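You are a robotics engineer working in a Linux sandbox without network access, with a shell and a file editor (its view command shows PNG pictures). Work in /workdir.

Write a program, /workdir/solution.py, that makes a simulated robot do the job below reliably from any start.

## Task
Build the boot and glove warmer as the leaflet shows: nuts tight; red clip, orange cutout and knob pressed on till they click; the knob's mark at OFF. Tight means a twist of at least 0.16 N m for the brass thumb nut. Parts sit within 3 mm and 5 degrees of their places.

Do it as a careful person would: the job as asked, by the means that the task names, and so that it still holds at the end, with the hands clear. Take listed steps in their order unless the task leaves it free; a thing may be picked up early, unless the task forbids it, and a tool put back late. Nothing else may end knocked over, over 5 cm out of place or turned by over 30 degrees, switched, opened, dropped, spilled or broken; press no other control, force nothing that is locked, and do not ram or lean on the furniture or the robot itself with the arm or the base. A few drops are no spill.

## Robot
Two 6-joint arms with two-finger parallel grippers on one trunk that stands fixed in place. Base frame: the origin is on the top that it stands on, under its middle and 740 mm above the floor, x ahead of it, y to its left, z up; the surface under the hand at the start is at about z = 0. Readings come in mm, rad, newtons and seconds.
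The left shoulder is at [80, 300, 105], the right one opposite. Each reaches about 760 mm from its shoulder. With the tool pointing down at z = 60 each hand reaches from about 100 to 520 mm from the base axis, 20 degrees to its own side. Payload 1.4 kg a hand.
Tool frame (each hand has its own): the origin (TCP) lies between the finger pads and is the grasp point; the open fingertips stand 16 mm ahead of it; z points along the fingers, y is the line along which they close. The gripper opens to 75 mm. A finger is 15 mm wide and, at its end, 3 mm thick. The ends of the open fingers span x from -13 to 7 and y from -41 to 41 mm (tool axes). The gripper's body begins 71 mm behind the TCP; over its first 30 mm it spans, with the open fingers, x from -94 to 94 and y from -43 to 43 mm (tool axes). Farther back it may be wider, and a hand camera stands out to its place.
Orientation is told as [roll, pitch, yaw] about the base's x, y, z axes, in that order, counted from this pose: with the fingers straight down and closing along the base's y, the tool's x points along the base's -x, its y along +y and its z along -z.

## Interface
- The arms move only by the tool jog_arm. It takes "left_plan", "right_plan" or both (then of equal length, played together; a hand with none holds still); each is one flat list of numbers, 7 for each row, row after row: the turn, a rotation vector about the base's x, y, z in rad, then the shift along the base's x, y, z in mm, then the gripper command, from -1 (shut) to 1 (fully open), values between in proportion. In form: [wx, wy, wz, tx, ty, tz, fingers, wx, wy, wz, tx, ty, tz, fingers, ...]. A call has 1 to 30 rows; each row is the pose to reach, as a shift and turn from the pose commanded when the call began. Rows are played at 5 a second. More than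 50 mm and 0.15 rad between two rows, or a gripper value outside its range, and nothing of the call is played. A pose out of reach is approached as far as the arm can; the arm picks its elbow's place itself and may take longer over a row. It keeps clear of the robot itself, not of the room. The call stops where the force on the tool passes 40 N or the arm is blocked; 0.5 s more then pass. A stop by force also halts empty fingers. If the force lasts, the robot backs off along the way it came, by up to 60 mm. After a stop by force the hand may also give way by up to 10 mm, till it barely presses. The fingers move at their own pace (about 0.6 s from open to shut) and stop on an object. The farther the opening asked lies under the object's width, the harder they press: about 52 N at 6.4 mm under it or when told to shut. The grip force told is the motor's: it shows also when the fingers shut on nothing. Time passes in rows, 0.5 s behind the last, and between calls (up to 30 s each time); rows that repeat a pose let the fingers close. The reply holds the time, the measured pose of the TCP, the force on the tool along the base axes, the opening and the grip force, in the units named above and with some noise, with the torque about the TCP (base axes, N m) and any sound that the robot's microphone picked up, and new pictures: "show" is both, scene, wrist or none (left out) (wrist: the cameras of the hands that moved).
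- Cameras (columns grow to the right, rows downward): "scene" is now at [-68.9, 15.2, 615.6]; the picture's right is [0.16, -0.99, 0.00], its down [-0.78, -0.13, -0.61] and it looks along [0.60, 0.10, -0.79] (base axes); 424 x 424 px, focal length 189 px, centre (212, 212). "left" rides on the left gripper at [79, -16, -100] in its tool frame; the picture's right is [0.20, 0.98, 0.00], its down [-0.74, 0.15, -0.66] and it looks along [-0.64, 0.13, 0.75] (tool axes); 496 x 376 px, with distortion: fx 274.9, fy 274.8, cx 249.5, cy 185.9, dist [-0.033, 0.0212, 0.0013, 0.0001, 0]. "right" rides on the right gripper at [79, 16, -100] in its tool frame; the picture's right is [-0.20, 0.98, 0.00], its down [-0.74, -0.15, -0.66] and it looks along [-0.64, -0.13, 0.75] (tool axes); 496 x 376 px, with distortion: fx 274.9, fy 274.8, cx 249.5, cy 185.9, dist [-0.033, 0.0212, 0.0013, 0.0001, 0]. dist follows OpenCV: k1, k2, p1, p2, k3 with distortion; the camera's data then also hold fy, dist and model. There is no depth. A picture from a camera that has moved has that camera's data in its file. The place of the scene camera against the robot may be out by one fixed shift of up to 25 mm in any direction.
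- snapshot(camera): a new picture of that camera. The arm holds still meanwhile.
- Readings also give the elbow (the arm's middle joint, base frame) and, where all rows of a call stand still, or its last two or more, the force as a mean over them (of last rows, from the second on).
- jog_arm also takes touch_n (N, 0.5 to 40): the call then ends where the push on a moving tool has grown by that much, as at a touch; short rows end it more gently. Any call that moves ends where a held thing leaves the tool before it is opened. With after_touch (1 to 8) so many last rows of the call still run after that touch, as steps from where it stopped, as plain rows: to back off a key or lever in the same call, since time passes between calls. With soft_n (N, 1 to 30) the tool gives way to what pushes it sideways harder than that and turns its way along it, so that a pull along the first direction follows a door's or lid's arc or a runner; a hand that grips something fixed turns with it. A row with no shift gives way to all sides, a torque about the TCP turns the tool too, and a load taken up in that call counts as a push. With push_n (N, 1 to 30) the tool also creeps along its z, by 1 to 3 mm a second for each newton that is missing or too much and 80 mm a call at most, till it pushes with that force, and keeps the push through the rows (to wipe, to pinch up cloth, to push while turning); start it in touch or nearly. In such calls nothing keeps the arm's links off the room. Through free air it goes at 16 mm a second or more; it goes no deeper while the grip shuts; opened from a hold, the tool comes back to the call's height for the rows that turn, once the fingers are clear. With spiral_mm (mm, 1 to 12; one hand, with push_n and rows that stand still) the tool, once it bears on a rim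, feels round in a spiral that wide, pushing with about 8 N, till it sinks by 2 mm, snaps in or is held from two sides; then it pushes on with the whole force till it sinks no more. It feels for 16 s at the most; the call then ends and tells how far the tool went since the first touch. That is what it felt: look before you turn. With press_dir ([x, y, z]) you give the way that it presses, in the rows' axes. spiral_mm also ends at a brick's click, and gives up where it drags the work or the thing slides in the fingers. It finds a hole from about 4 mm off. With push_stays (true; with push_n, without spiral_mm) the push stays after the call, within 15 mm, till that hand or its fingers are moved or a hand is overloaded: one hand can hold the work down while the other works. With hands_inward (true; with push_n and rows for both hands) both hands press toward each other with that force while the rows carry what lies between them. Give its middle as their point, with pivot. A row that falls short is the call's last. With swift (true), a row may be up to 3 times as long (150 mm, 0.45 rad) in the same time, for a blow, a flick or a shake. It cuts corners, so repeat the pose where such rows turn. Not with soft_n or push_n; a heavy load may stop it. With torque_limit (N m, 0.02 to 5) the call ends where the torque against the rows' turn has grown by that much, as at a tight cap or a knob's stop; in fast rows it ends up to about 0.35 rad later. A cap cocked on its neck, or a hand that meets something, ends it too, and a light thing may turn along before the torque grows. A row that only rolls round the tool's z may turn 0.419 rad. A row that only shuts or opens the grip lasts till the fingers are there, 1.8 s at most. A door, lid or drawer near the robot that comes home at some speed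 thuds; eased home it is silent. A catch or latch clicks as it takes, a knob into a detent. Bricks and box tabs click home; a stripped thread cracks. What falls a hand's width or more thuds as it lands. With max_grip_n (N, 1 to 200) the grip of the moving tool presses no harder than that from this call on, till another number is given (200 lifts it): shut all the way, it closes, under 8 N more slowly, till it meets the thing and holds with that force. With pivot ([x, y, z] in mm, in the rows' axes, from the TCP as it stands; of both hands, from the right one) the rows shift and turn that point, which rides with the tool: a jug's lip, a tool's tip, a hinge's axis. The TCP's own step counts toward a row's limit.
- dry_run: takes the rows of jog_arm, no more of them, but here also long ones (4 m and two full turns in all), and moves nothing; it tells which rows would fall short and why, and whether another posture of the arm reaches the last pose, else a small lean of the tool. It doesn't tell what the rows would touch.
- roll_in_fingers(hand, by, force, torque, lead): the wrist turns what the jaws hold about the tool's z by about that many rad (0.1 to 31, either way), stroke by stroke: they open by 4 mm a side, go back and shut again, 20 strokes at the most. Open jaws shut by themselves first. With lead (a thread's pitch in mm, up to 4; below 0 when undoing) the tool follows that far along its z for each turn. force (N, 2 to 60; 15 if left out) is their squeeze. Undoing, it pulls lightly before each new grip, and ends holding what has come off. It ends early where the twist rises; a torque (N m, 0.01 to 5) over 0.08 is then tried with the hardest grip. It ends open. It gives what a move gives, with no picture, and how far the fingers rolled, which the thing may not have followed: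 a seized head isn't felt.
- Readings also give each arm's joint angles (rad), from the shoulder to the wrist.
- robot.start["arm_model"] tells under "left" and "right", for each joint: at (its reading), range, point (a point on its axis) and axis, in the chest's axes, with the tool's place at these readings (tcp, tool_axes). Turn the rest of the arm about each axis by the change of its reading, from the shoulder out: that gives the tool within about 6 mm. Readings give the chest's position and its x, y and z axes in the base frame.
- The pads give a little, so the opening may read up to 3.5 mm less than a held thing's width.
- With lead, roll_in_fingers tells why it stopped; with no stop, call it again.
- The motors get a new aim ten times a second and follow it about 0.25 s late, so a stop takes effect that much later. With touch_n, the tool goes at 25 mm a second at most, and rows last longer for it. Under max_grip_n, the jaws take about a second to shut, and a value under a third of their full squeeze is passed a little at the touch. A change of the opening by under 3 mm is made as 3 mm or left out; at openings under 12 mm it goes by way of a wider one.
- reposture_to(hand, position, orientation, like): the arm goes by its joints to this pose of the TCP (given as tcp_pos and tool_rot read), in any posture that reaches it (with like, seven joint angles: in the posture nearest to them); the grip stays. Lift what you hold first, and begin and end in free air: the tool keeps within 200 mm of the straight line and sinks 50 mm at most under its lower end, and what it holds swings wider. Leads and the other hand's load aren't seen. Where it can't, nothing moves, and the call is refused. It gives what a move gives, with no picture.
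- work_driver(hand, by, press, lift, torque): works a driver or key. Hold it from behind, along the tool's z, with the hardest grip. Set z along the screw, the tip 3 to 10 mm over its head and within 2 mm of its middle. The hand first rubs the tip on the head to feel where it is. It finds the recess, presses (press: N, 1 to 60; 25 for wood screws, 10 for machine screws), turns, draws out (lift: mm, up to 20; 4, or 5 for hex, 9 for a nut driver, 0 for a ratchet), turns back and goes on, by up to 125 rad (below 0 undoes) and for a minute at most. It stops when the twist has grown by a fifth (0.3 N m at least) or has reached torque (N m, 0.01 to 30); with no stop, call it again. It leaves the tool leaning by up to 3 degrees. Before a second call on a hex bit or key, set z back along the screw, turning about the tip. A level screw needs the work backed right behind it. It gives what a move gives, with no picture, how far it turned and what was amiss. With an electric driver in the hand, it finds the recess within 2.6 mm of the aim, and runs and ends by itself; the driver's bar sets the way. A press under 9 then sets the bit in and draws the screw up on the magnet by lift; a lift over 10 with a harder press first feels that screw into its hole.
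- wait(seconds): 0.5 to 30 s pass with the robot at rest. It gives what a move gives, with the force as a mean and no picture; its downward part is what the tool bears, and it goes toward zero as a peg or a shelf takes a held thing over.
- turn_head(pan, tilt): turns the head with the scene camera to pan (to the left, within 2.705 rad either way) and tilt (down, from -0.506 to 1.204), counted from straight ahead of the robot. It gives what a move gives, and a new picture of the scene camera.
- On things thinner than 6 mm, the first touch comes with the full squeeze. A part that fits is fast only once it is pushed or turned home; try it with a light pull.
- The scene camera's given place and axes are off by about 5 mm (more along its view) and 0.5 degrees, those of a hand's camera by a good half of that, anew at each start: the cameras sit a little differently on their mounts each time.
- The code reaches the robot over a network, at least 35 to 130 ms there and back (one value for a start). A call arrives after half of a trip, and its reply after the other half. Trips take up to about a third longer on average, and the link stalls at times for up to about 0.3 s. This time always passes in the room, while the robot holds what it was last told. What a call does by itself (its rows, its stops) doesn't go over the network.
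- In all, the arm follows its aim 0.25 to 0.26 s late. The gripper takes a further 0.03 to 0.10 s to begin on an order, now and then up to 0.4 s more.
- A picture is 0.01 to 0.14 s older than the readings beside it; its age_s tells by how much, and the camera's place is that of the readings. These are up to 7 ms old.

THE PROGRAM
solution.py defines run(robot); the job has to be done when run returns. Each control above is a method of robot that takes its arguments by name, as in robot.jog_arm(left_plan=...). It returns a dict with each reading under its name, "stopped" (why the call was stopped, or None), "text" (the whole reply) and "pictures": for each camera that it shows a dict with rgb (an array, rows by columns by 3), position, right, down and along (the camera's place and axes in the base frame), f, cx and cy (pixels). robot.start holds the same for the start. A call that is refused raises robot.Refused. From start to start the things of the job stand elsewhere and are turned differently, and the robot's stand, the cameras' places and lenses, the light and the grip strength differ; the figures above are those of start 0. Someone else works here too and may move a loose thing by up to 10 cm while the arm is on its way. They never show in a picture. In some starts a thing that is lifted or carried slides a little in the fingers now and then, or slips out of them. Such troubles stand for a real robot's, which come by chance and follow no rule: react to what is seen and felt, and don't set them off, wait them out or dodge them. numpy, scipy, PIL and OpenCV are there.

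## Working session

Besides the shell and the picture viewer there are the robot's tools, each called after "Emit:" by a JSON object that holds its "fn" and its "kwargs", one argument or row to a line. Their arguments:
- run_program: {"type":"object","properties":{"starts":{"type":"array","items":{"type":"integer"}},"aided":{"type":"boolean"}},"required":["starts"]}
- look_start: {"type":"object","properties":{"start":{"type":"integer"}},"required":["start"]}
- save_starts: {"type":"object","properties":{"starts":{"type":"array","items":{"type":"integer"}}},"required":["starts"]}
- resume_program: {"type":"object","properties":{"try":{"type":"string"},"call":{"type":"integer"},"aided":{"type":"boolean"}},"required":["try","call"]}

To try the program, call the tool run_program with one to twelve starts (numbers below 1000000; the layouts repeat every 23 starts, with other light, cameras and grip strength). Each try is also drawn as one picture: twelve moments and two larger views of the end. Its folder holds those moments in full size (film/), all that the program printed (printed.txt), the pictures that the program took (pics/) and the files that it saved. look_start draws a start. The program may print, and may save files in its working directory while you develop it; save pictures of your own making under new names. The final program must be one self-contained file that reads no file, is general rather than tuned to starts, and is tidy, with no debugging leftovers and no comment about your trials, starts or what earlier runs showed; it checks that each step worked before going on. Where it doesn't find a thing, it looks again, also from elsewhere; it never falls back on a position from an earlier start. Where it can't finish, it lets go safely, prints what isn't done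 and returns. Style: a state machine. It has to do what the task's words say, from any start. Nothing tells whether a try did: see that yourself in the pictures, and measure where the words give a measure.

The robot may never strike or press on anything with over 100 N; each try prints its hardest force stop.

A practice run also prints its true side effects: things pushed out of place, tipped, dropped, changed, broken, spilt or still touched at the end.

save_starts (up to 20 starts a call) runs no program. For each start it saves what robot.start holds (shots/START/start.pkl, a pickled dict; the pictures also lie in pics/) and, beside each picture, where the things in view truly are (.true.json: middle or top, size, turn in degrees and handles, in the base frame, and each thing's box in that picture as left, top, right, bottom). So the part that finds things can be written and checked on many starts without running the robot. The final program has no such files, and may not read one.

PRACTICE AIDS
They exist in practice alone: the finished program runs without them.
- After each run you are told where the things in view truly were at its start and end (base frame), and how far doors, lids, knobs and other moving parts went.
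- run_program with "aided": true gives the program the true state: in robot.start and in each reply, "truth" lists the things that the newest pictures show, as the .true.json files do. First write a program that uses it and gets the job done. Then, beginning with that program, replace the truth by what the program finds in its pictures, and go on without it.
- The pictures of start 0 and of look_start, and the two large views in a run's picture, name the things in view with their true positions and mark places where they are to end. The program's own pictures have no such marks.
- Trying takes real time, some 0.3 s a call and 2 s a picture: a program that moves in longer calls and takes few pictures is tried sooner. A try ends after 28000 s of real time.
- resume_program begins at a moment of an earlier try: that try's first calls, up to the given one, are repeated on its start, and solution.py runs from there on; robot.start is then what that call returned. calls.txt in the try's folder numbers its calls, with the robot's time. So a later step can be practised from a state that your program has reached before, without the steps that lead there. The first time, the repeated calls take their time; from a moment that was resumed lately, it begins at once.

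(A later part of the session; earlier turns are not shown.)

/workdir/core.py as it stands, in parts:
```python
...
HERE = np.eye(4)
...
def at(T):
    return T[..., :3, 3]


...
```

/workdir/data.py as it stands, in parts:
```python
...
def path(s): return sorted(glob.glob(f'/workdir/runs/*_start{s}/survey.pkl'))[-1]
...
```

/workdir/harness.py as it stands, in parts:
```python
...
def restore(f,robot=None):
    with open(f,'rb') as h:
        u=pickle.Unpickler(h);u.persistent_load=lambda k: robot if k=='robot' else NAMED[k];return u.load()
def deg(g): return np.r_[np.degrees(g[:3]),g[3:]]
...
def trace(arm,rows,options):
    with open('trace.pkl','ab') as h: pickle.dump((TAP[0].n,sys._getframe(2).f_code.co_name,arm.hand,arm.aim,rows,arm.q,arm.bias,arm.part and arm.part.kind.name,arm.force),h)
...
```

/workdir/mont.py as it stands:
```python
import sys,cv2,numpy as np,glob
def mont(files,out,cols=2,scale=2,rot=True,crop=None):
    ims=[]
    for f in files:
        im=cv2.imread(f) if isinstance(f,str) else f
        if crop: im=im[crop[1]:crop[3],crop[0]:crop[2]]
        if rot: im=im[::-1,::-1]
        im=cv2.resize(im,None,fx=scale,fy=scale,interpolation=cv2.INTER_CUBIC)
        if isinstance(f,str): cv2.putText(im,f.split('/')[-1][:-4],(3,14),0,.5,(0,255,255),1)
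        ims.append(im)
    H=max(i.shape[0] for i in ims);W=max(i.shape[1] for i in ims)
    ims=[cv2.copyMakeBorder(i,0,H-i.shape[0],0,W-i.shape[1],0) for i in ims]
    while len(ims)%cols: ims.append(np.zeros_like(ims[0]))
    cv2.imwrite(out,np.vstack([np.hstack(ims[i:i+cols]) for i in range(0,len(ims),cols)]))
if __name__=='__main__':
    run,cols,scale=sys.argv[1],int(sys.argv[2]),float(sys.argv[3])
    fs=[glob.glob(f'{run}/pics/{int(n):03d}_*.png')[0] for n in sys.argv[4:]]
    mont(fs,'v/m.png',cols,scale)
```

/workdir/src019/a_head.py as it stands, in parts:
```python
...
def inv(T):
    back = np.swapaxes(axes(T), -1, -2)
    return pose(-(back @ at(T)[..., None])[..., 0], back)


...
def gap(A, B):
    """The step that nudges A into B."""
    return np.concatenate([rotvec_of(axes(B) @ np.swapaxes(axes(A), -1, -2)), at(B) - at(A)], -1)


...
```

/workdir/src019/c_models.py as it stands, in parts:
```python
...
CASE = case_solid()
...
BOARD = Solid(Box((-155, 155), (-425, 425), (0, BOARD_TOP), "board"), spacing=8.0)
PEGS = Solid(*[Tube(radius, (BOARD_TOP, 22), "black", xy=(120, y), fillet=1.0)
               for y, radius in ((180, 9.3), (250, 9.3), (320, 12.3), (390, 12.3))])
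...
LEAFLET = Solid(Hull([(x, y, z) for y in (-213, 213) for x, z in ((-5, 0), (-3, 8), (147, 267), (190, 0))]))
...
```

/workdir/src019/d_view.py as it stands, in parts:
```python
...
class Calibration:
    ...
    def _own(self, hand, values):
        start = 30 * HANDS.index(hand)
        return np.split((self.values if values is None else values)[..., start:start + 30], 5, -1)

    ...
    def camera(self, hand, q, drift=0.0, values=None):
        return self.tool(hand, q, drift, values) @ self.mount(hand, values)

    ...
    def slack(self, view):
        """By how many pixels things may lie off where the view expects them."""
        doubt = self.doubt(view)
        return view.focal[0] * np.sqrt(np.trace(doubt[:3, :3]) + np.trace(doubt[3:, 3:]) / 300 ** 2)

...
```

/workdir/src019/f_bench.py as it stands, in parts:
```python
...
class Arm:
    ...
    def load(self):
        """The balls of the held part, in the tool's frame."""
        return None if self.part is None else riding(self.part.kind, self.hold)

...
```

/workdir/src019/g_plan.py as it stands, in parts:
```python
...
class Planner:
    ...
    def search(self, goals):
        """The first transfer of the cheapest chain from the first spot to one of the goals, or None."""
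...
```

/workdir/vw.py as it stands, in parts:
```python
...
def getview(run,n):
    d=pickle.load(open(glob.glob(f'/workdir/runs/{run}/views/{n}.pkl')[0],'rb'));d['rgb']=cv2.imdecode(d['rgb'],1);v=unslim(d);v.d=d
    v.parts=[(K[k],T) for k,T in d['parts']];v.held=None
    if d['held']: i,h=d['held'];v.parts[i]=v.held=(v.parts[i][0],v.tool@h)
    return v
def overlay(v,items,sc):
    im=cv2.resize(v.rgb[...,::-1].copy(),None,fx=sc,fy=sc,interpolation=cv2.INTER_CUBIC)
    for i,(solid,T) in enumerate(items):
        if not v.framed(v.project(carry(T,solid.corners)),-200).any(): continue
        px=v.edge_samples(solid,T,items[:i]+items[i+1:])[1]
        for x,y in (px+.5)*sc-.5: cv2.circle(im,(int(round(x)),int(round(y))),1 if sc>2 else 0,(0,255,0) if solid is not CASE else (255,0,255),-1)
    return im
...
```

```bash
cd /workdir && cat vw.py sb.py && python3 sb.py 019_start38 3 1 | head -80
```

```text
"""dev: crops of logged views with overlays.  vw.py run n1 n2 ... [h=half] [raw=1]"""
import os;os.environ['OPENBLAS_NUM_THREADS']='1'
from data import *
from mont import mont
import sys
K={k.name:k for k in KIT}
def getview(run,n):
    d=pickle.load(open(glob.glob(f'/workdir/runs/{run}/views/{n}.pkl')[0],'rb'));d['rgb']=cv2.imdecode(d['rgb'],1);v=unslim(d);v.d=d
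    v.parts=[(K[k],T) for k,T in d['parts']];v.held=None
    if d['held']: i,h=d['held'];v.parts[i]=v.held=(v.parts[i][0],v.tool@h)
    return v
def overlay(v,items,sc):
    im=cv2.resize(v.rgb[...,::-1].copy(),None,fx=sc,fy=sc,interpolation=cv2.INTER_CUBIC)
    for i,(solid,T) in enumerate(items):
        if not v.framed(v.project(carry(T,solid.corners)),-200).any(): continue
        px=v.edge_samples(solid,T,items[:i]+items[i+1:])[1]
        for x,y in (px+.5)*sc-.5: cv2.circle(im,(int(round(x)),int(round(y))),1 if sc>2 else 0,(0,255,0) if solid is not CASE else (255,0,255),-1)
    return im
def crop(v,items,p,half,size):
    sc=size/2/half;im=overlay(v,items,sc);h=size//2
    c=np.clip(((v.project(np.array(p,float))+.5)*sc),0,v.size*sc).astype(int)+h
    im=cv2.copyMakeBorder(im,h,h,h,h,0);return im[c[1]-h:c[1]+h,c[0]-h:c[0]+h][::-1,::-1].copy()
if __name__=='__main__':
    o=dict(h=50,raw=1,cols=4,size=330,ahead=None);out=[]
    for a in sys.argv[1:]:
        if '=' in a: k,x=a.split('=');o[k]=float(x)
        elif '_' in a: run=a
        else:
            v=getview(run,a)
            items=[(k.solid,T) for k,T in v.parts]+[(CASE,v.d.get('case',HERE)),(BOARD,HERE)]
            p=v.held[0].middle_of(v.held[1]) if v.held and o['ahead'] is None else carry(v.tool,[[0,0,o['ahead'] or 45]])[0]
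            if o.get('foot') and v.held: p=at(v.held[1])
            for it in ([[]] if o['raw']>0 else [])+([items] if o['raw']<2 else []):
                im=crop(v,it,p,o['h'],int(o['size']));cv2.putText(im,f'{run[4:]} {a}',(3,14),0,.5,(0,255,255),1);out.append(im)
    mont(out,'v/m.png',int(o['cols']),1,False)
"""dev: the lines before each setback.  sb.py run [before] [after]"""
import sys,re
L=[l.rstrip() for l in open(f'/workdir/runs/{sys.argv[1]}/log.txt') if not re.search('trim|== ',l)]
b=int(sys.argv[2]) if len(sys.argv)>2 else 4;a=int(sys.argv[3]) if len(sys.argv)>3 else 0
M=[]
for l in L:
    l=re.sub(r'"(left|right) joints allow[^"]*",? ?','',l);l=re.sub(r'\s+',' ',l).replace('[ ','[')
    if M and re.match(r' ?\d+ \[view \d+\]$',M[-1]) and not l.startswith('Setback'): M[-1]+=re.sub(r'^ ?\d+','',l)
    else: M.append(l)
show=sorted({j for i,l in enumerate(M) if l.startswith('Setback') for j in range(max(0,i-b),min(len(M),i+a+1))})
for k,j in enumerate(show): print(('\n' if k and j!=show[k-1]+1 else '')+M[j][:210])
Fitted the orange cutout.
 271 fan wheel left c3.6 w56 t7>8 [100. -200. 6.]>[0. 62. 22.] hold[1. -0. 27.]
 276 [view 125] near ['0.27/272/0.48', '0.80/264/0.88', '0.79/263/0.88', '0.71/292/0.89', '0.22/282/0.61', '0.70/163/0.74'] 1 0.95 [0.2 -0.1 -0. 10.7 -4.4 -0.7]
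Setback: the fan wheel has moved
 276 fan wheel left c3.6 w56 t7>8 [111. -204. 5.]>[0. 62. 22.] hold[1. -0. 27.]

Fitted the short pipe.
 1195 short pipe left c3.8 w26 t15>15 [173. 317. -0.]>[-43. -53. 72.] hold[13. -0. 55.]
 1201 [view 591] near ['0.12/113/-0.20', '0.39/97/0.10', '0.38/97/0.08', '0.62/98/0.45', '0.18/114/0.48'] 0 0.11 [-1.1 -1.4 -0. 1.2 -1.3 -0. ]
Setback: the short pipe isn't where it was
 1205 [view 594] [view 596]
 1212 [view 598] found 3 views [('short pipe', array([173., 316., 45.]))]
 1212 short pipe left c3.8 w26 t15>15 [173. 316. 0.]>[-43. -53. 72.] hold[13. -0. 55.]
 1220 [view 601] near ['0.12/113/-0.25', '0.37/91/0.25', '0.36/94/0.08', '0.38/90/0.39', '0.19/113/0.50'] 0 0.11 [0.7 0.4 -0. -0.1 0.8 -0.1]
Setback: the short pipe isn't where it was
 1224 [view 604] [view 606]
 1231 [view 608] found 3 views [('short pipe', array([173., 316., 45.]))]
 1231 short pipe left c4.3 w26 t22>23 [173. 316. 0.]>[-43. -53. 72.] hold[20. -0. 53.]
 1236 [view 611] near ['0.30/113/-0.31', '0.64/113/-0.00', '0.65/113/-0.17', '0.22/113/0.15', '0.33/113/0.34'] 0 0.29 [-0.5 0.7 -0. -1.3 -0.3 0.2]
Setback: the short pipe isn't where it was
 1240 [view 614] [view 617]
 1250 [view 619] found 3 views [('short pipe', array([173., 316., 45.]))]
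 1250 short pipe left c4.2 w26 t15>15 [173. 316. -0.]>[-43. -53. 72.] hold[18. -0. 75.]
 1256 [view 622] near ['0.12/113/-0.30', '0.21/106/-0.69', '0.23/108/-0.72', '0.57/96/0.50', '0.18/107/0.62'] 0 0.1 [0.2 0.4 0. -1.1 0.1 0. ]
Setback: the short pipe isn't where it was
 1260 [view 625] [view 627]
 1266 [view 629] found 3 views [('short pipe', array([176., 316., 45.]))]
 1266 short pipe left c3.9 w26 t15>15 [176. 316. -0.]>[-43. -53. 72.] hold[13. -0. 55.]
 1271 [view 632] near ['0.14/113/0.11', '0.24/99/0.24', '0.41/92/0.27', '0.61/92/0.36', '0.32/113/0.51'] 0 0.15 [0.4 0.3 0. -0.3 1. 0.1]
Setback: the short pipe isn't where it was
 1278 [view 635] [view 638]
 1287 [view 640] found 3 views [('short pipe', array([173., 317., 45.]))]
 1287 short pipe left c4.6 w26 t15>15 [173. 317. 0.]>[-43. -53. 72.] hold[18. -0. 75.]
 1293 [view 643] near ['0.14/113/-0.30', '0.26/112/-0.99', '0.20/106/-0.81', '0.39/95/0.40', '0.32/114/0.45'] 0 0.12 [-0.6 -0.8 -0. 0.3 -0.9 -0. ]
Setback: the short pipe isn't where it was
 1298 [view 646] [view 649]
 1308 [view 651] found 3 views [('short pipe', array([175., 317., 45.]))]
 1308 short pipe left c4.2 w26 t15>15 [175. 317. -0.]>[-43. -53. 72.] hold[13. -0. 63.]
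 1314 [view 654] near ['0.12/113/0.15', '0.54/97/0.43', '0.22/113/0.32', '0.64/97/0.40', '0.22/114/0.45'] 0 0.14 [-0.5 -0.8 -0. 1.7 0.8 0.1]
Setback: the short pipe isn't where it was
 1320 [view 657] [view 659]
 1329 [view 661] found 3 views [('short pipe', array([174., 316., 45.]))]
 1329 short pipe left c3.9 w26 t15>15 [174. 316. -0.]>[-43. -53. 72.] hold[13. -0. 55.]
 1336 [view 664] near ['0.13/113/-0.41', '0.33/95/-0.08', '0.20/90/-0.93', '0.38/90/0.17', '0.22/114/0.18'] 0 0.11 [0.4 -1.1 0. 1.5 0.3 -0.2]
Setback: the short pipe isn't where it was
 1340 [view 667] [view 669]
 1347 [view 671] found 3 views [('short pipe', array([173., 316., 45.]))]
 1347 short pipe left c4.1 w26 t15>15 [173. 316. 0.]>[-43. -53. 72.] hold[13. -0. 63.]
 1354 [view 674] near ['0.12/113/-0.27', '0.34/88/-0.99', '0.33/88/-0.98', '0.38/91/0.45', '0.35/114/0.54'] 0 0.12 [-0.2 -0.1 -0. 0.6 -0.6 0. ]
Setback: the short pipe isn't where it was
 1359 [view 677] [view 680]
 1368 [view 682] found 3 views [('short pipe', array([173., 317., 45.]))]
 1368 short pipe left c4.7 w26 t15>15 [173. 317. -0.]>[-43. -53. 72.] hold[10. -0. 45.]
 1374 [view 685] near ['0.12/113/-0.58', '0.40/98/-0.27', '0.30/97/-0.14', '0.68/98/-0.15', '0.19/113/-0.19'] 0 0.11 [-0.2 -1.2 -0. 1. 0.3 0.1]
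Setback: the short pipe isn't where it was
 1378 [view 688] [view 690]
 1385 [view 692] found 3 views [('short pipe', array([174., 316., 45.]))]
 1385 short pipe left c4.3 w26 t15>15 [174. 316. 0.]>[-43. -53. 72.] hold[18. -0. 75.]
 1392 [view 695] near ['0.14/113/-0.32', '0.15/106/-0.64', '0.17/107/-0.77', '0.57/96/0.26', '0.18/114/0.70'] 0 0.11 [0.2 0.4 -0. -0.2 1.3 0.1]
Setback: the short pipe isn't where it was
 1396 [view 698] [view 700]
```

```bash
cd /workdir && python3 vw.py 019_start38 591 611 695 h=188 size=480 cols=2 raw=1 ahead=45 && cat /tmp/q.py | head -50; grep -n "" runs/019_start38/calls.txt | sed -n 585,593p | cut -c1-300
```

```text
import sys;sys.path.insert(0,'/workdir')
from vw import *
from harness import restore,deg
import re,json
for run in ('019_start38','019_start43','019_start41'):
    job=restore(sorted(glob.glob(f'runs/{run}/ck*.pkl'))[0])[0]
    ns=sorted(int(re.search(r'(\d+).pkl',f).group(1)) for f in glob.glob(f'runs/{run}/views/*.pkl'))
    fs=sorted((f for f in glob.glob(f'runs/{run}/pics/*.json') if '/000_' not in f),key=lambda f:int(re.search(r'/(\d+)_[lr]',f).group(1)))
    print(run,len(ns),len(fs));E=[]
    for n,f in zip(ns,fs):
        d=pickle.load(open(f'runs/{run}/views/{n}.pkl','rb'));arm=job.rig.arms[HANDS.index(d['hand'])];j=json.load(open(f))
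        g=deg(gap(forward(d['hand'],d['q'])@arm.mount,camera_of(j)));E.append(norm(g[3:]))
        if norm(g[3:])>.8 or n in (591,127,131,252): print('  ',n,f[-16:],g,j['age_s'])
    print(np.percentile(E,[50,90,99]))
585:585 1192.2 s jog_arm
586:586 1193.1 s jog_arm
587:587 1194.7 s jog_arm
588:588 1194.8 s snapshot
589:589 1199.7 s jog_arm
590:590 1200.7 s jog_arm
591:591 1200.7 s snapshot
592:592 1203.9 s jog_arm
593:593 1205.0 s jog_arm
```

View /workdir/v/m.png

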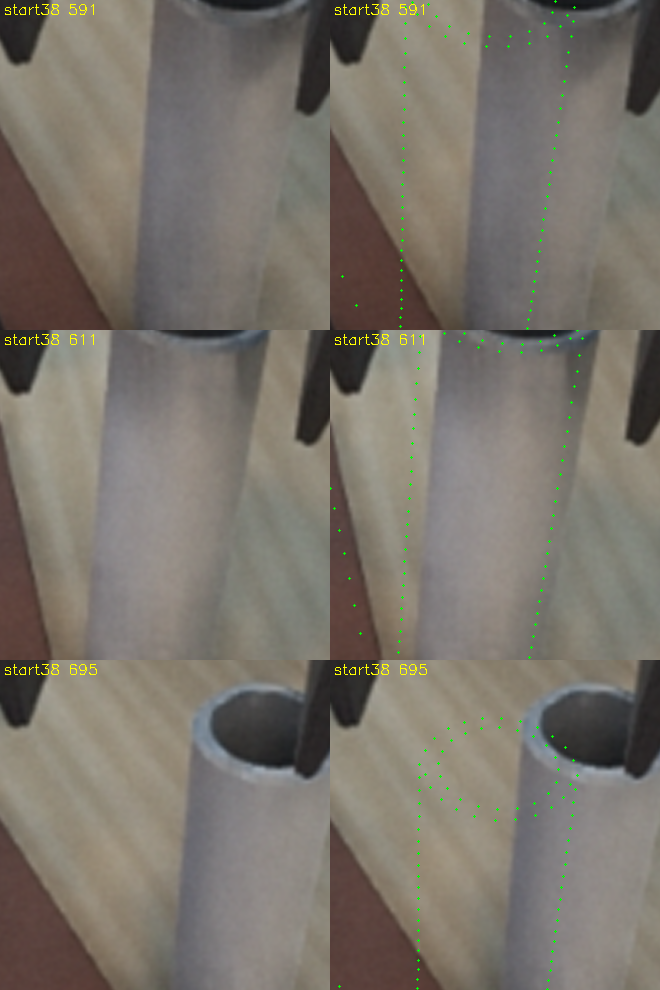

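```bash
cd /workdir && cat > /tmp/q2.py <<'E'
import sys;sys.path.insert(0,'/workdir')
from vw import *
from harness import restore,deg
run='019_start38'
ims=[]
for n in (591,695):
    v=getview(run,n)
    items=[(k.solid,T) for k,T in v.parts]+[(CASE,v.d.get('case',HERE)),(BOARD,HERE),(PEGS,HERE),(LEAFLET,v.d['leaflet'])]
    ims.append(overlay(v,items,1.5)[::-1,::-1]); print(n,v.q.round(3),v.d['support'],v.d['count'],at(v.tool),at(v.camera))
cv2.imwrite('v/m.png',np.hstack(ims))
tr=[]
with open(f'runs/{run}/trace.pkl','rb') as h:
    try:
        while 1: tr.append(pickle.load(h))
    except EOFError: pass
np.set_printoptions(precision=3,suppress=True,linewidth=200)
for t in tr:
    if t[0] in (589,590,600,609,610,693,694): print(t[0],t[1],'goal',t[4][-1],'q-goal',t[5]-t[4][-1],t[8])
E
python3 /tmp/q2.py; grep -n "PEGS\b\|^LEAFLET\|^TABLE\|^BOARD" src/c_models.py
```

```text
5:BOARD_TOP = 6.0
10:TABLE, WITHIN_REACH = np.array([[-410, -605], [380, 605]]), np.array([[-380, -605], [300, 605]])
34:BOARD = Solid(Box((-155, 155), (-425, 425), (0, BOARD_TOP), "board"), spacing=8.0)
35:PEGS = Solid(*[Tube(radius, (BOARD_TOP, 22), "black", xy=(120, y), fillet=1.0)
41:LEAFLET = Solid(Hull([(x, y, z) for y in (-213, 213) for x, z in ((-5, 0), (-3, 8), (147, 267), (190, 0))]))
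42:LEAFLET_PLACE = pose((174, 0, 0))Traceback (most recent call last):
  File "/tmp/q2.py", line 9, in <module>
    ims.append(overlay(v,items,1.5)[::-1,::-1]); print(n,v.q.round(3),v.d['support'],v.d['count'],at(v.tool),at(v.camera))
               ~~~~~~~^^^^^^^^^^^^^
  File "/workdir/vw.py", line 16, in overlay
    px=v.edge_samples(solid,T,items[:i]+items[i+1:])[1]
       ~~~~~~~~~~~~~~^^^^^^^^^^^^^^^^^^^^^^^^^^^^^^^
  File "/workdir/core.py", line 803, in edge_samples
    points, tangents, blurs = solid.edges(carry(inv(T), [self.eye])[0])
                              ~~~~~~~~~~~^^^^^^^^^^^^^^^^^^^^^^^^^^^^^^
  File "/workdir/core.py", line 412, in edges
    points, n1, n2, fillet, flat = np.split(self.rims, [3, 6, 9, 10], 1)
                                            ^^^^^^^^^
    val = self.func(instance)
  File "/workdir/core.py", line 405, in rims
    return np.vstack(rows)
           ~~~~~~~~~^^^^^^
    return _nx.concatenate(arrs, 0, dtype=dtype, casting=casting)
           ~~~~~~~~~~~~~~~^^^^^^^^^^^^^^^^^^^^^^^^^^^^^^^^^^^^^^^
ValueError: need at least one array to concatenate
```

View /workdir/v/m.png

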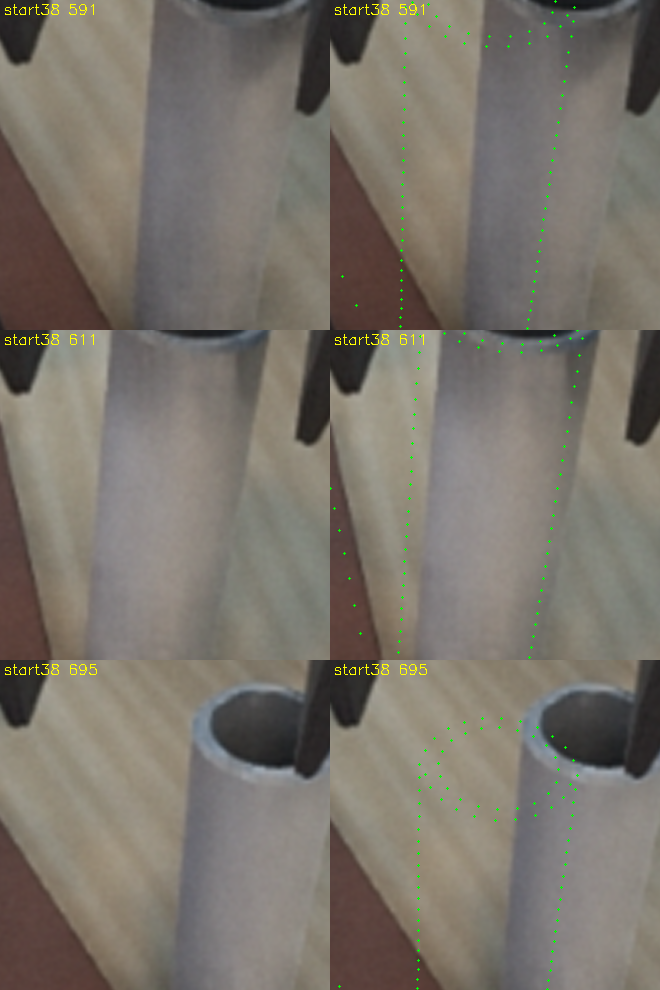

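```bash
cd /workdir && sed -i "s/(LEAFLET,v.d\['leaflet'\])/(SHEET,v.d['leaflet']@LEANING)/" /tmp/q2.py && python3 /tmp/q2.py; sed -n 1,75p src/c_models.py
```

```text
591 [0.5 0.8 0.8 1.2 0.1 0.4] 0.4196349250762871 34 [166.2 304.1  99.6] [112.6 220.2 172.1]
695 [0.5 0.9 0.5 1.4 0.1 0.3] 0.5430773822130506 32 [164.9 306.6 121. ] [107.  225.6 191.9]
589 travel goal [0.478 0.821 0.74  1.222 0.065 0.378] q-goal [-0.003 -0.014  0.01  -0.006 -0.01  -0.009] [-9.9 -5.7 -3.9]
590 grip goal [0.478 0.821 0.74  1.222 0.065 0.378] q-goal [-0.002 -0.017  0.013 -0.009 -0.007 -0.006] [1.3 0.5 0.2]
600 travel goal [0.478 0.815 0.752 1.214 0.06  0.358] q-goal [-0.004 -0.009 -0.003  0.013  0.01  -0.008] [-4.7 -2.9 -2.3]
609 grip goal [0.249 0.129 1.07  1.375 0.068 1.738] q-goal [ 0.003  0.012  0.006 -0.006 -0.006 -0.005] [-0.7 -0.1 -2.4]
610 travel goal [0.437 0.657 1.043 1.01  0.203 0.617] q-goal [-0.002 -0.017  0.009  0.    -0.008  0.01 ] [-6.6 -3.3 -1.8]
693 grip goal [ 0.193  0.224  1.263  1.435  0.494 -1.737] q-goal [ 0.003  0.012  0.001 -0.01  -0.008  0.008] [ 3.5 -0.1  1.9]
694 travel goal [0.478 0.884 0.54  1.352 0.05  0.317] q-goal [-0.003 -0.004 -0.011  0.007  0.008 -0.011] [ 0.8 -0.3 -0.8]


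# ---------------------------------------------------------------- the fixtures, in the frame of the case's middle

BOARD_TOP = 6.0
FLOOR, RIM, CONSOLE_TOP, GUIDE_TOP, STUD_TOP = 12.0, 66.0, 36.0, 28.0, 88.0
SPINDLE, SOCKET, SHAFT = (0, 62), (54, 5), (-110, 0)
STUDS = ((0, 108), (0, -108))
HEATER_SLOT, DUST_SLOT, CHARCOAL_SLOT = (5, 12.6), (-36, 6.6), (-72, 8.6)
TABLE, WITHIN_REACH = np.array([[-410, -605], [380, 605]]), np.array([[-380, -605], [300, 605]])


def case_solid():
    pieces = [Box((-130, -80), (-65, 65), (BOARD_TOP, CONSOLE_TOP), "white", fillet=1.0),
              Box((-127, -82), (-60, 60), (CONSOLE_TOP - 0.01, CONSOLE_TOP), "black", solid=False),
              Box((-76, 76), (-126, 126), (BOARD_TOP, FLOOR), "silver", drawn=False),
              Tube(14, (FLOOR, 22), xy=SPINDLE), Tube(3, (22, 56), xy=SPINDLE),
              Tube(11.5, (FLOOR, 22), bore=8.5, xy=SOCKET), Tube(3, (CONSOLE_TOP, 46), xy=SHAFT)]
    for s in (-1, 1):
        pieces += [Box((76 * s, 80 * s), (-120, 120), (BOARD_TOP, RIM), "white", fillet=1.0),
                   Box((-70, 70), (126 * s, 130 * s), (BOARD_TOP, RIM), "white", fillet=1.0)]
        pieces += [Tube(10, (BOARD_TOP, RIM), "white", xy=(70 * s, 120 * t), drawn=False) for t in (-1, 1)]
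        for y, half in (HEATER_SLOT, DUST_SLOT, CHARCOAL_SLOT):
            pieces.append(Box((28.6 * s, 31.6 * s), (y - half - 3, y + half + 3), (FLOOR, GUIDE_TOP), "white"))
            pieces += [Box((12.4 * s, 28.6 * s), (y + half * t, y + (half + 3) * t), (FLOOR, GUIDE_TOP), "white")
                       for t in (-1, 1)]
    for stud in STUDS:
        pieces += [Tube(7, (FLOOR, RIM), xy=stud), Tube(4, (RIM, STUD_TOP), xy=stud)]
    return Solid(*pieces, spacing=3.0)


CASE = case_solid()
BULK = Solid(Box((-80, 80), (-130, 130), (0, RIM)))
BOARD = Solid(Box((-155, 155), (-425, 425), (0, BOARD_TOP), "board"), spacing=8.0)
PEGS = Solid(*[Tube(radius, (BOARD_TOP, 22), "black", xy=(120, y), fillet=1.0)
               for y, radius in ((180, 9.3), (250, 9.3), (320, 12.3), (390, 12.3))])

# The leaflet leans back on its stand; its frame lies under the middle of its lower edge.
LEANING = pose((0, 0, 6), about(Y, rad(30)))
SHEET = Solid(Box((0, 3), (-210, 210), (0, 297), "white"), spacing=10.0)
LEAFLET = Solid(Hull([(x, y, z) for y in (-213, 213) for x, z in ((-5, 0), (-3, 8), (147, 267), (190, 0))]))
LEAFLET_PLACE = pose((174, 0, 0))

# The head's post and the arms' feet, in the base frame, and the berth that the robot wants round the feet.
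TRUNK = Solid(Tube(48, (0, 30)), Box((-110, 25), (-30, 30), (0, 700)),
              *[piece for side in (-1, 1) for piece in (Box((22, 96), (198 * side, 402 * side), (0, 22)),
                                                        Tube(58, (0, 140), xy=(60, 300 * side)))])
BERTH = Solid(*[piece for side in (-1, 1) for piece in (Box((-3, 121), (173 * side, 427 * side), (0, 47)),
                                                        Tube(98, (0, 135), xy=(60, 300 * side)))])


# ---------------------------------------------------------------- the hand

# A finger in sections: tool z, front and back along tool x, thickness.
FINGER = np.array([[16.5, 6.5, -6, 2.8], [-12, 6.5, -25, 6.6], [-48, 7, -58, 23], [-64, 8.5, -94, 24]])
WIDEST = 75.0


def hand_solid(opening):
    pieces = [Hull(list(itertools.product((8.5, -94), (-62, 62), (-63, -100))))]
    for side, k in itertools.product((-1, 1), range(len(FINGER) - 1)):
        pieces.append(Hull([(x, side * (opening / 2 + y), z) for z, front, back, thick in FINGER[k:k + 2]
                            for x in (front, back) for y in (0, thick)]))
    return Solid(*pieces)


@cache
def hand_balls(hand, opening):
    """Rows of centre and radius that fill the hand, in the tool's frame."""
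    balls = []
    for z in (15, 11, 7, 2, -3, -9, -15, -22, -30, -39, -49, -58):
        front, back, thick = (np.interp(-z, -FINGER[:, 0], column) for column in FINGER.T[1:])
        count = int((front - back - thick) / max(4.5, 0.7 * thick)) + 2
        balls += [(x, side * (opening + thick) / 2, z, thick / 2) for side in (-1, 1)
                  for x in np.linspace(back + thick / 2, front - thick / 2, count)]
```

View /workdir/v/m.png

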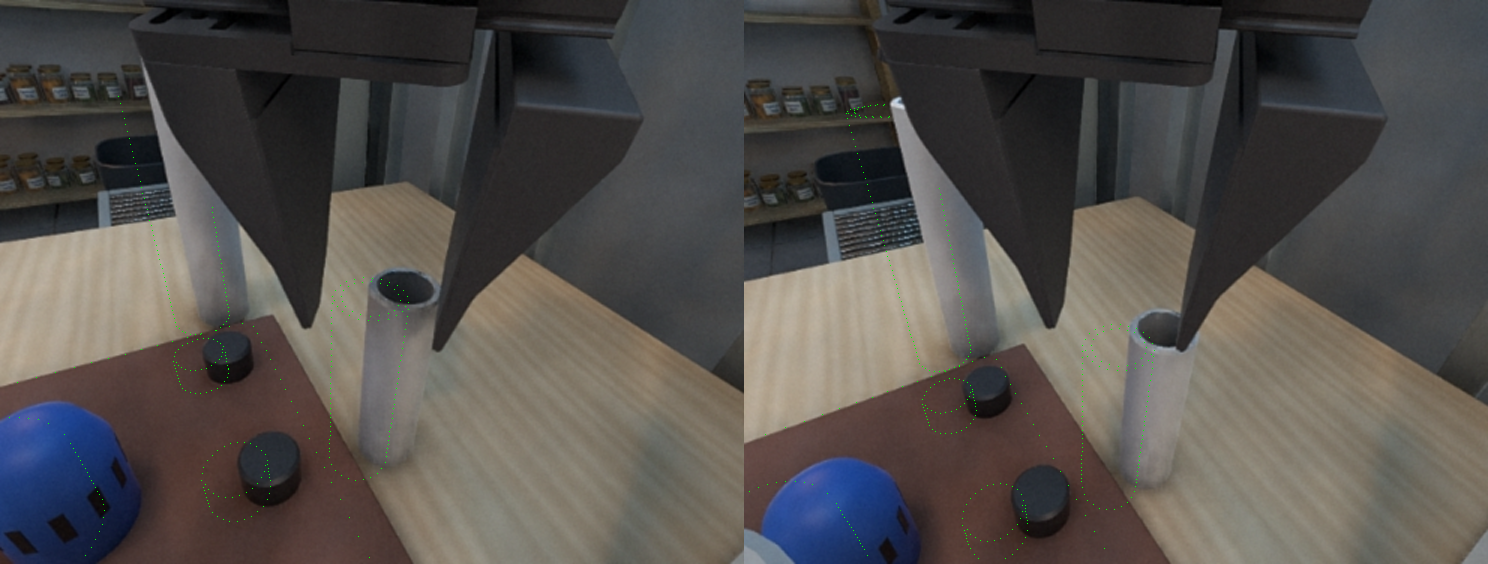

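```bash
cd /workdir && sed -n 95,178p src/a_head.py; cat > /tmp/q3.py <<'E'
import sys;sys.path.insert(0,'/workdir')
from vw import *
from harness import restore,deg
import re
np.set_printoptions(precision=2,suppress=True,linewidth=200)
run='019_start38'
cks=sorted(glob.glob(f'runs/{run}/ck*.pkl'),key=lambda f:int(re.search(r'ck(\d+)',f).group(1)))
V=[getview(run,n) for n in (591,611,695)]
for f in cks[::6]:
    job=restore(f)[0];c=job.rig.cal
    z,g,p,m,ft=c._own('left',None)
    print(f[-9:],len(c.sightings),'zero',z*1e3,'give',g*1e3,'foot',ft[:3]*1e3,ft[3:],'board',c.values[-3:],[at(c.camera(v.hand,v.q,v.drift)).round(1) for v in V[:1]], c.slack(V[0]).round(1))
for s in c.sightings:
    if s[0]=='left': print(s[1],deg(gap(c.camera(s[0],s[1],s[2]),s[3])), np.sqrt(np.diag(np.linalg.inv(s[4]))[3:]))
E
python3 /tmp/q3.py | cut -c1-250 | head -90
```

```text
def heading(v):
    return np.arctan2(v[..., 1], v[..., 0])


def wrap(angle):
    return (angle + np.pi) % (2 * np.pi) - np.pi


# ---------------------------------------------------------------- arm kinematics

HANDS = ("left", "right")
SIDE = {"left": 1, "right": -1}
DOWN = np.diag([-1.0, 1.0, -1.0])
SHOULDER = np.array([20.0, 0, 105])
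UPPER_ARM = np.array([0, 0, 264.0])
FOREARM = np.array([245.0, 0, 60])
WRIST = np.array([0, 0, -74.0])
HAND = np.array([-44.0, 0, -166.3])
JOINT_MIN = np.array([-2.5, -1.45, 0.34, -1.53, -1.45, -2.04])
JOINT_MAX = np.array([2.5, 2.0, 2.95, 1.53, 1.45, 2.04])


def base_of(hand):
    return np.array([60.0, 300 * SIDE[hand], 0])


def linkage(hand, q):
    """Tool pose, a point on each joint's axis and the axes. Joints count alike on both arms."""
    q = np.asarray(q, float)
    swing = about(Z, q[..., 0])
    upper = swing @ about(Y, q[..., 1])
    fore = upper @ about(Y, q[..., 2] - np.pi / 2)
    wrist = fore @ about(Y, q[..., 3] - np.pi / 2)
    yawed = wrist @ about(X, q[..., 4])
    rolled = yawed @ about(Z, q[..., 5])
    root = np.broadcast_to(base_of(hand), q.shape[:-1] + (3,))
    shoulder = root + swing @ SHOULDER
    elbow = shoulder + upper @ UPPER_ARM
    bend = elbow + fore @ FOREARM
    centre = bend + wrist @ WRIST
    points = np.stack([root, shoulder, elbow, bend, centre, centre], -2)
    dirs = np.stack([swing @ Z, swing @ Y, swing @ Y, swing @ Y, wrist @ X, yawed @ Z], -2)
    return pose(centre + rolled @ HAND, rolled @ DOWN), points, dirs


def forward(hand, q):
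    return linkage(hand, q)[0]


def jacobian(hand, q, point=None):
    """Turn and shift of a point that rides on the tool (default: the TCP), for each joint."""
    tool, points, dirs = linkage(hand, q)
    point = at(tool) if point is None else point
    return np.swapaxes(np.concatenate([dirs, np.cross(dirs, point[..., None, :] - points)], -1), -1, -2)


def inverse(hand, T):
    """Joint angles for tool poses; the elbow's angle is 0 where a pose is out of reach."""
    rolled = axes(T) @ DOWN
    centre = at(T) - rolled @ HAND - base_of(hand)
    swing = heading(centre)
    rest = about(Z, -swing) @ rolled
    pitch = np.arctan2(rest[..., 0, 2], rest[..., 2, 2])
    out = norm(centre[..., :2]) - WRIST[2] * np.sin(pitch) - SHOULDER[0]
    up = centre[..., 2] - WRIST[2] * np.cos(pitch) - SHOULDER[2]
    a, b = norm(UPPER_ARM), norm(FOREARM)
    cosine = (out ** 2 + up ** 2 - a * a - b * b) / (2 * a * b)
    bent = np.arccos(np.clip(cosine, -1, 1))
    shoulder = np.arctan2(out, up) - np.arctan2(b * np.sin(bent), a + b * np.cos(bent))
    elbow = bent + np.arctan2(FOREARM[2], FOREARM[0])
    return np.stack([swing, shoulder, np.where(cosine < 1, elbow, 0), wrap(pitch + np.pi - shoulder - elbow),
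                     -np.arcsin(np.clip(rest[..., 1, 2], -1, 1)), np.arctan2(rest[..., 1, 0], rest[..., 1, 1])], -1)


def weight_torque(hand, q):
    """The torque (N m) that the arm's own weight puts on each joint."""
    tool, points, dirs = linkage(hand, q)
    middles = (points[..., 1:4, :] + points[..., 2:5, :]) / 2
    masses = np.concatenate([middles, carry(tool, [[-44, 0, -131], [-25, 0, -85]])], -2)
    weights = np.array([1.47, 0.98, 0.47, 0.4, 0.75]) * 9.81e-3 * (np.arange(1, 6) >= np.arange(6)[:, None])
    levers = np.einsum("jm,...mk->...jk", weights, masses) - weights.sum(1)[:, None] * points
    return (np.cross(levers, -Z) * dirs).sum(-1)
/ck66.pkl 22 zero [  4.42  12.44  -2.95 111.98  36.99  14.48] give [0.   0.57 0.88 4.28 8.08 0.  ] foot [  6.73 -10.86   0.  ] [15.86 -1.98 -5.31] board [  0.01 336.01 209.17] [array([111.5, 221.3, 171.9])] 1.7
ck122.pkl 30 zero [  4.16  15.73 -15.7  121.98  37.26  16.09] give [0.   0.56 0.9  3.47 8.33 0.  ] foot [  8.  -11.4   0. ] [15.84 -1.75 -7.7 ] board [  0.01 335.82 209.39] [array([112.3, 220.6, 171.4])] 1.4
ck175.pkl 37 zero [  4.46  15.88 -15.19 121.77  36.94  16.27] give [0.   0.59 0.93 3.65 8.71 0.  ] foot [  8.9  -13.43   0.  ] [15.95 -1.88 -8.09] board [  0.01 335.55 209.31] [array([112.3, 220.5, 171.8])] 1.3
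ck244.pkl 46 zero [  4.98  16.89 -16.39 121.98  36.73  15.77] give [0.   0.36 0.95 4.54 8.13 0.  ] foot [  8.93 -14.25   0.  ] [16.02 -1.88 -8.52] board [  0.01 335.6  209.43] [array([112. , 220.3, 172.3])] 1.2
ck318.pkl 59 zero [  4.94  16.97 -16.23 121.56  36.35  14.98] give [0.   0.3  0.97 4.73 8.03 0.  ] foot [  8.48 -13.79   0.  ] [16.09 -1.98 -8.44] board [  0.01 335.63 209.33] [array([111.9, 220.3, 172.4])] 1.2
ck456.pkl 69 zero [  5.08  17.33 -15.56 120.47  36.74  15.48] give [0.   0.37 1.   5.19 7.64 0.  ] foot [  8.47 -13.92   0.  ] [16.07 -1.74 -8.35] board [  0.01 335.43 209.67] [array([112.2, 220.1, 172.2])] 1.1
ck591.pkl 77 zero [  5.08  16.8  -11.86 116.63  36.85  15.79] give [0.   0.45 1.01 6.17 6.96 0.  ] foot [  8.38 -14.1    0.  ] [16.13 -1.68 -7.67] board [  0.01 335.38 209.75] [array([112.6, 220.2, 172.1])] 1.1
ck622.pkl 86 zero [  4.91  18.17 -12.23 117.2   37.2   16.16] give [0.   0.39 0.94 5.7  7.4  0.  ] foot [  7.94 -14.56   0.  ] [16.08 -1.69 -7.54] board [  0.01 335.37 209.78] [array([112.5, 220.2, 172. ])] 1.1
ck654.pkl 93 zero [  5.31  18.22 -13.83 119.27  37.02  15.64] give [0.   0.45 0.89 5.49 7.01 0.  ] foot [  7.97 -14.72   0.  ] [16.09 -1.79 -7.56] board [  0.01 335.51 209.79] [array([112.2, 220.4, 171.8])] 1.0
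ck685.pkl 100 zero [  5.09  18.17 -13.8  119.1   37.36  16.  ] give [0.   0.48 0.89 5.73 7.13 0.  ] foot [  7.7  -15.05   0.  ] [16.04 -1.77 -7.16] board [  0.01 335.5  209.81] [array([112.3, 220.5, 171.7])] 1.0
ck724.pkl 109 zero [  5.22  19.21 -14.07 119.39  37.69  15.68] give [0.   0.4  0.88 5.6  7.09 0.  ] foot [  7.41 -15.46   0.  ] [16.03 -1.88 -6.9 ] board [  0.01 335.56 209.88] [array([112. , 220.5, 171.8])] 1.0
ck815.pkl 122 zero [  5.27  19.44 -12.48 117.72  37.71  15.77] give [0.   0.46 0.87 5.77 6.92 0.  ] foot [  7.4  -15.92   0.  ] [16.07 -1.88 -6.56] board [  0.01 335.53 209.87] [array([112.2, 220.6, 171.7])] 1.0
ck893.pkl 135 zero [  5.37  19.17 -12.49 117.34  37.52  15.6 ] give [0.   0.51 0.92 5.54 6.57 0.  ] foot [  7.34 -16.12   0.  ] [16.1  -1.87 -6.69] board [  0.01 335.53 209.85] [array([112.2, 220.6, 171.6])] 1.0
[ 0.13 -0.11  1.66  1.33 -0.52  1.15] [ 0.08  0.02  0.1   0.38 -0.72  0.19] [0.98 1.57 0.48]
[-1.04 -0.32  1.37  1.45  0.34  1.82] [-0.29  0.35 -0.14 -0.52  2.4   0.77] [1.   1.38 1.11]
[-0.76 -0.42  1.7   1.33  0.45 -1.9 ] [-0.21  0.18  0.03  0.49  1.08 -0.45] [1.38 1.7  0.68]
[-1.03 -0.26  1.58  1.36  0.1   0.88] [ 0.05  0.31 -0.09 -0.45  1.47  1.09] [0.66 0.79 0.84]
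[ 0.19  0.37  1.22  1.28  0.65 -1.91] [-0.03  0.02 -0.   -0.54  0.14  0.63] [33.1  63.75 34.37]
[ 1.1  -0.39  1.81  0.98 -0.51  1.65] [-0.08  0.13  0.13 -0.07  2.54 -0.9 ] [8.8  6.62 2.16]
[-0.39  0.24  1.2   1.03 -0.57  1.83] [-0.16  0.05  0.05  0.49  0.9  -0.11] [3.2  2.01 0.77]
[ 1.22 -0.08  1.52  1.34 -0.29  0.41] [-0.2   0.15 -0.02 -0.85 -0.22 -0.48] [17.76 23.93 13.13]
[ 0.43  0.07  1.31  1.21  0.   -0.77] [-0.05 -0.19  0.04 -1.19  0.14  0.54] [ 2.65 32.22 11.84]
[-0.76 -0.41  1.66  1.11 -0.59  1.51] [-0.38  0.08 -0.13  0.17  2.77  0.2 ] [2.47 1.98 2.13]
[-0.81 -0.2   1.68  1.42  0.08 -1.52] [-0.16  0.37  0.02  0.98  1.57 -0.11] [0.83 0.84 0.56]
[ 0.96 -0.39  1.71  1.38  0.28 -1.09] [ 0.05  0.08 -0.01  0.31  2.15 -0.91] [ 2.72 10.24  3.43]
[ 0.84  0.44  0.81  1.28 -0.43  1.87] [-0.26  0.23  0.16  1.32  2.32 -3.2 ] [ 23.21 103.91  21.56]
[ 1.36 -0.29  1.82  1.41 -0.41  1.86] [ 0.13  0.4  -0.11  0.53 -2.68 -0.15] [1.38 0.99 1.25]
[-1.3  -0.11  2.06  0.8  -0.04 -0.  ] [ 0.19  0.31 -0.08  0.23  1.61  0.6 ] [1.16 1.26 2.43]
[-1.3  -0.05  2.06  0.75 -0.05 -0.01] [ 0.13  0.48 -0.09 -0.48  2.36  0.94] [ 2.02 28.72  4.83]
[-0.27  0.13  1.83  0.83  0.03  0.24] [ 0.09 -0.03  0.12 -0.74 -0.5  -0.41] [0.8  0.76 0.65]
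[-0.26  0.13  1.89  0.77  0.02  0.24] [-0.11 -0.15 -0.02 -0.08  0.16  0.21] [0.68 0.57 0.59]
[-0.27  0.1   1.87  0.81  0.03  0.26] [-0.    0.06 -0.11  0.3   0.04 -0.59] [0.72 0.59 0.6 ]
[-0.15  0.01  1.87  1.07 -0.11 -0.64] [ 0.07 -0.27  0.06 -1.17 -0.73 -0.33] [0.56 0.53 0.63]
[-0.14  0.02  1.92  1.01 -0.13 -0.65] [-0.01  0.01 -0.    0.34  0.02 -0.29] [0.55 0.52 0.66]
[-0.13  0.01  1.96  0.97 -0.12 -0.65] [ 0.26  0.17  0.17 -0.21 -0.8   0.66] [0.49 0.47 0.57]
[-1.37 -0.11  2.04  0.96 -0.12 -0.72] [ 0.28  0.17 -0.04  0.43  0.34 -0.52] [ 39.9  773.68 364.1 ]
[-1.38 -0.06  2.05  0.92 -0.14 -0.72] [ 0.3   0.2   0.01  0.46  0.42 -0.17] [ 34.77 586.63 251.99]
[-0.28  0.03  1.89  0.98 -0.04  0.24] [-0.09 -0.   -0.21 -0.07 -0.2   0.22] [0.5  0.58 0.53]
[-0.28  0.05  1.95  0.9  -0.03  0.25] [-0.09  0.12  0.01  0.36  0.25 -0.18] [0.49 0.56 0.54]
[-0.29 -0.01  1.96  0.92 -0.01  0.29] [-0.05  0.12 -0.05  0.54  0.53 -0.5 ] [0.47 0.59 0.52]
[-0.25  0.45  1.44  0.98 -0.03  0.06] [-0.03 -0.25  0.09 -0.4   0.33  0.74] [2.23 3.29 4.49]
[-0.25  0.51  1.41  0.98 -0.04  0.05] [ 0.   -0.18  0.05 -1.14  0.5   0.45] [2.48 3.02 4.68]
[-0.1   0.01  1.9   1.01 -0.03  0.08] [-0.03 -0.1  -0.09 -0.48 -0.67 -0.42] [0.55 0.74 0.5 ]
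[-0.09 -0.02  1.97  0.93 -0.03  0.08] [ 0.02 -0.12 -0.03 -0.   -0.28 -0.32] [0.48 0.66 0.48]
[-0.09 -0.04  1.92  1.   -0.03  0.08] [ 0.09 -0.13 -0.04 -0.28 -0.66 -0.74] [0.55 0.75 0.53]
[-0.41  0.09  1.81  0.99 -0.    0.39] [-0.18  0.05 -0.2  -0.02  0.44  0.68] [0.52 0.6  0.53]
[-0.41  0.11  1.89  0.91  0.01  0.4 ] [-0.06  0.17 -0.31  0.12  0.59  0.44] [0.49 0.53 0.55]
[-0.43  0.07  1.88  0.93  0.02  0.41] [-0.15  0.31 -0.19  0.42  0.7   0.28] [0.49 0.57 0.53]
[-0.38  0.01  1.72  1.22 -0.17 -1.19] [-0.08  0.1  -0.07  0.15  0.14 -0.2 ] [11.03  6.09 20.35]
[-0.39  0.02  1.8   1.16 -0.17 -1.19] [-0.17  0.11  0.01  0.29  0.23 -0.29] [2.47 2.05 0.89]
[-0.37  0.01  1.78  1.18 -0.17 -1.2 ] [-0.11  0.02 -0.08  0.6   0.52 -0.07] [1.22 0.95 0.71]
[-1.02  0.43  1.47  1.11 -0.05 -0.57] [-0.03 -0.02 -0.06 -0.04  0.46  0.5 ] [18.27 12.89  9.99]
[-1.01  0.46  1.48  1.07 -0.05 -0.55] [-0.06  0.06  0.01  0.06  0.15  0.33] [ 879.89 1000.    475.14]
[-0.7  -0.28  2.18  1.13 -0.06 -0.85] [ 0.09  0.1  -0.1  -0.02 -0.04  1.32] [1.3  1.2  0.92]
[-0.71 -0.28  2.25  1.04 -0.04 -0.85] [ 0.05  0.01 -0.11  0.06  0.2   1.18] [1.24 0.97 0.81]
[-0.71 -0.29  2.19  1.11 -0.05 -0.86] [0.13 0.02 0.06 0.36 0.58 1.37] [1.46 1.31 1.03]
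[-1.33  0.34  1.59  1.06 -0.04  0.03] [ 0.19 -0.01 -0.16  0.34  0.5   0.22] [ 2.07 20.2  11.93]
[-1.34  0.38  1.62  1.03 -0.05  0.02] [ 0.    0.23 -0.05  0.54  0.2   0.64] [  14.55 1000.     28.63]
[ 0.06  0.1   1.65  1.25 -0.05 -0.07] [-0.09 -0.21 -0.05  0.57 -0.72  0.66] [ 3.33  2.3  12.72]
[ 0.07  0.08  1.69  1.24 -0.04 -0.07] [-0.09 -0.12  0.01  0.36 -0.36  0.46] [ 7.62  5.23 21.93]
[ 0.05  0.39  1.3   1.2  -0.06 -0.1 ] [-0.02 -0.05 -0.    0.05 -0.12  0.22] [ 999.99 1000.   1000.  ]
[ 0.06  0.43  1.29  1.17 -0.05 -0.09] [-0.07 -0.01  0.07 -0.05 -0.11  0.33] [ 999.99 1000.   1000.  ]
[-0.17 -0.11  1.63  1.37 -0.04 -0.1 ] [ 0.12 -0.1  -0.05  0.33  0.2   0.15] [2.2  6.02 2.94]
[-0.18 -0.15  1.73  1.31 -0.05 -0.1 ] [-0.04 -0.07 -0.13  0.6  -0.2  -0.15] [0.79 1.79 1.43]
[-0.17 -0.14  1.7   1.34 -0.06 -0.1 ] [-0.09 -0.1  -0.06  0.62 -0.28  0.11] [0.88 2.07 1.82]
[ 0.78  0.27  1.23  1.15 -0.45  0.94] [ 0.   -0.    0.07 -0.22 -0.75  0.08] [52.16 58.66 49.68]
[ 0.74  0.18  1.24  1.32 -0.25 -0.44] [-0.02  0.04  0.07  0.01 -0.52  0.15] [952.91 749.38 728.28]
[ 0.27  0.26  1.34  0.95  0.53 -1.76] [ 0.14 -0.05  0.01  0.16 -0.59  0.16] [710.69 792.34 931.24]
[ 0.17  0.46  1.03  1.42  0.03 -0.41] [-0.11 -0.11  0.08  0.6  -0.59  0.42] [29.46 10.84 16.4 ]
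[ 0.74  0.26  1.23  1.27 -0.21  0.7 ] [ 0.    0.08  0.11 -0.33 -0.73  0.19] [14.39 13.18  8.85]
[0.25 0.14 1.08 1.36 0.06 1.73] [ 0.12 -0.02  0.12  0.6  -0.58 -0.12] [2.33 2.04 2.21]
[ 0.37  0.17  1.32  0.84 -0.05  1.16] [ 0.13 -0.09 -0.03 -0.11 -0.54  0.12] [135.68 999.16 991.61]
[ 0.25  0.17  1.41  1.09  0.38 -1.9 ] [ 0.08 -0.09  0.07  0.36 -0.78  0.64] [33.93 28.14  3.92]
[ 0.72  0.2   1.18  1.46 -0.4  -1.3 ] [-0.02  0.12  0.1   0.52  0.46 -1.19] [ 7.33 20.19  1.97]
[0.49 0.53 0.78 1.26 0.05 1.8 ] [ 0.14  0.1   0.12 -2.22 -0.56  0.1 ] [13.4  69.98 16.07]
[ 0.51  0.31  1.04  1.38 -0.35 -0.4 ] [ 0.01  0.04  0.13 -0.16 -0.07  0.17] [856.49 875.31 707.49]
[ 0.4   0.51  0.83  1.4   0.31 -1.37] [ 0.1   0.36 -0.02 -1.02 -0.45 -1.1 ] [45.8  38.09 16.53]
[ 0.57  0.62  0.94  1.31 -0.33  1.43] [ 0.08  0.07  0.41  0.46 -1.13 -0.27] [1.56 5.7  2.6 ]
[0.33 0.2  1.38 0.8  0.14 1.84] [ 0.13 -0.03 -0.05 -0.15 -0.42  0.13] [201.55 403.41 757.56]
[ 0.5   0.49  1.01  1.43 -0.16  1.61] [ 0.19  0.06  0.22 -1.08 -0.68 -0.31] [1.39 1.87 1.69]
[ 0.57  0.21  1.26  1.42 -0.42 -1.02] [ 0.05  0.01  0.14 -0.27 -0.13  0.59] [ 4.15 12.22  3.81]
[ 0.96  0.26  1.39  1.04 -0.69  1.91] [ 0.12 -0.03  0.22  0.6  -1.6  -0.51] [4.08 4.13 1.66]
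[ 0.52  0.19  1.28  1.26 -0.13  0.07] [ 0.05 -0.01  0.07 -0.12 -0.24  0.17] [828.14 930.3  669.87]
[ 0.03  0.28  1.33  1.22  0.66 -1.26] [ 0.11 -0.06  0.05  0.19  0.09  0.12] [41.85 59.5  19.17]
[ 0.62  0.17  1.32  1.12 -0.18 -1.85] [ 0.19 -0.05  0.17 -0.    0.27 -0.19] [719.22 958.77 750.72]
[-0.08 -0.24  1.75  1.17  0.66 -1.62] [ 0.09 -0.09  0.03  0.51  0.18  0.06] [5.09 8.78 5.53]
[ 0.61  0.41  1.12  1.31 -0.03 -1.16] [-0.07  0.04  0.15  0.29 -0.4  -1.04] [23.06 11.68 11.15]
[ 0.98  0.15  1.56  0.88 -0.69  1.86] [ 0.03 -0.16  0.19  0.08 -0.79 -1.15] [5.32 9.24 2.62]
[ 0.6   0.32  1.06  1.31 -0.12 -0.89] [-0.04  0.08  0.06 -0.04 -0.31 -0.11] [746.95 530.11 402.22]
[ 0.2   0.24  1.26  1.42  0.49 -1.73] [0.08 0.18 0.06 0.36 0.03 0.31] [5.48 3.39 1.03]
```

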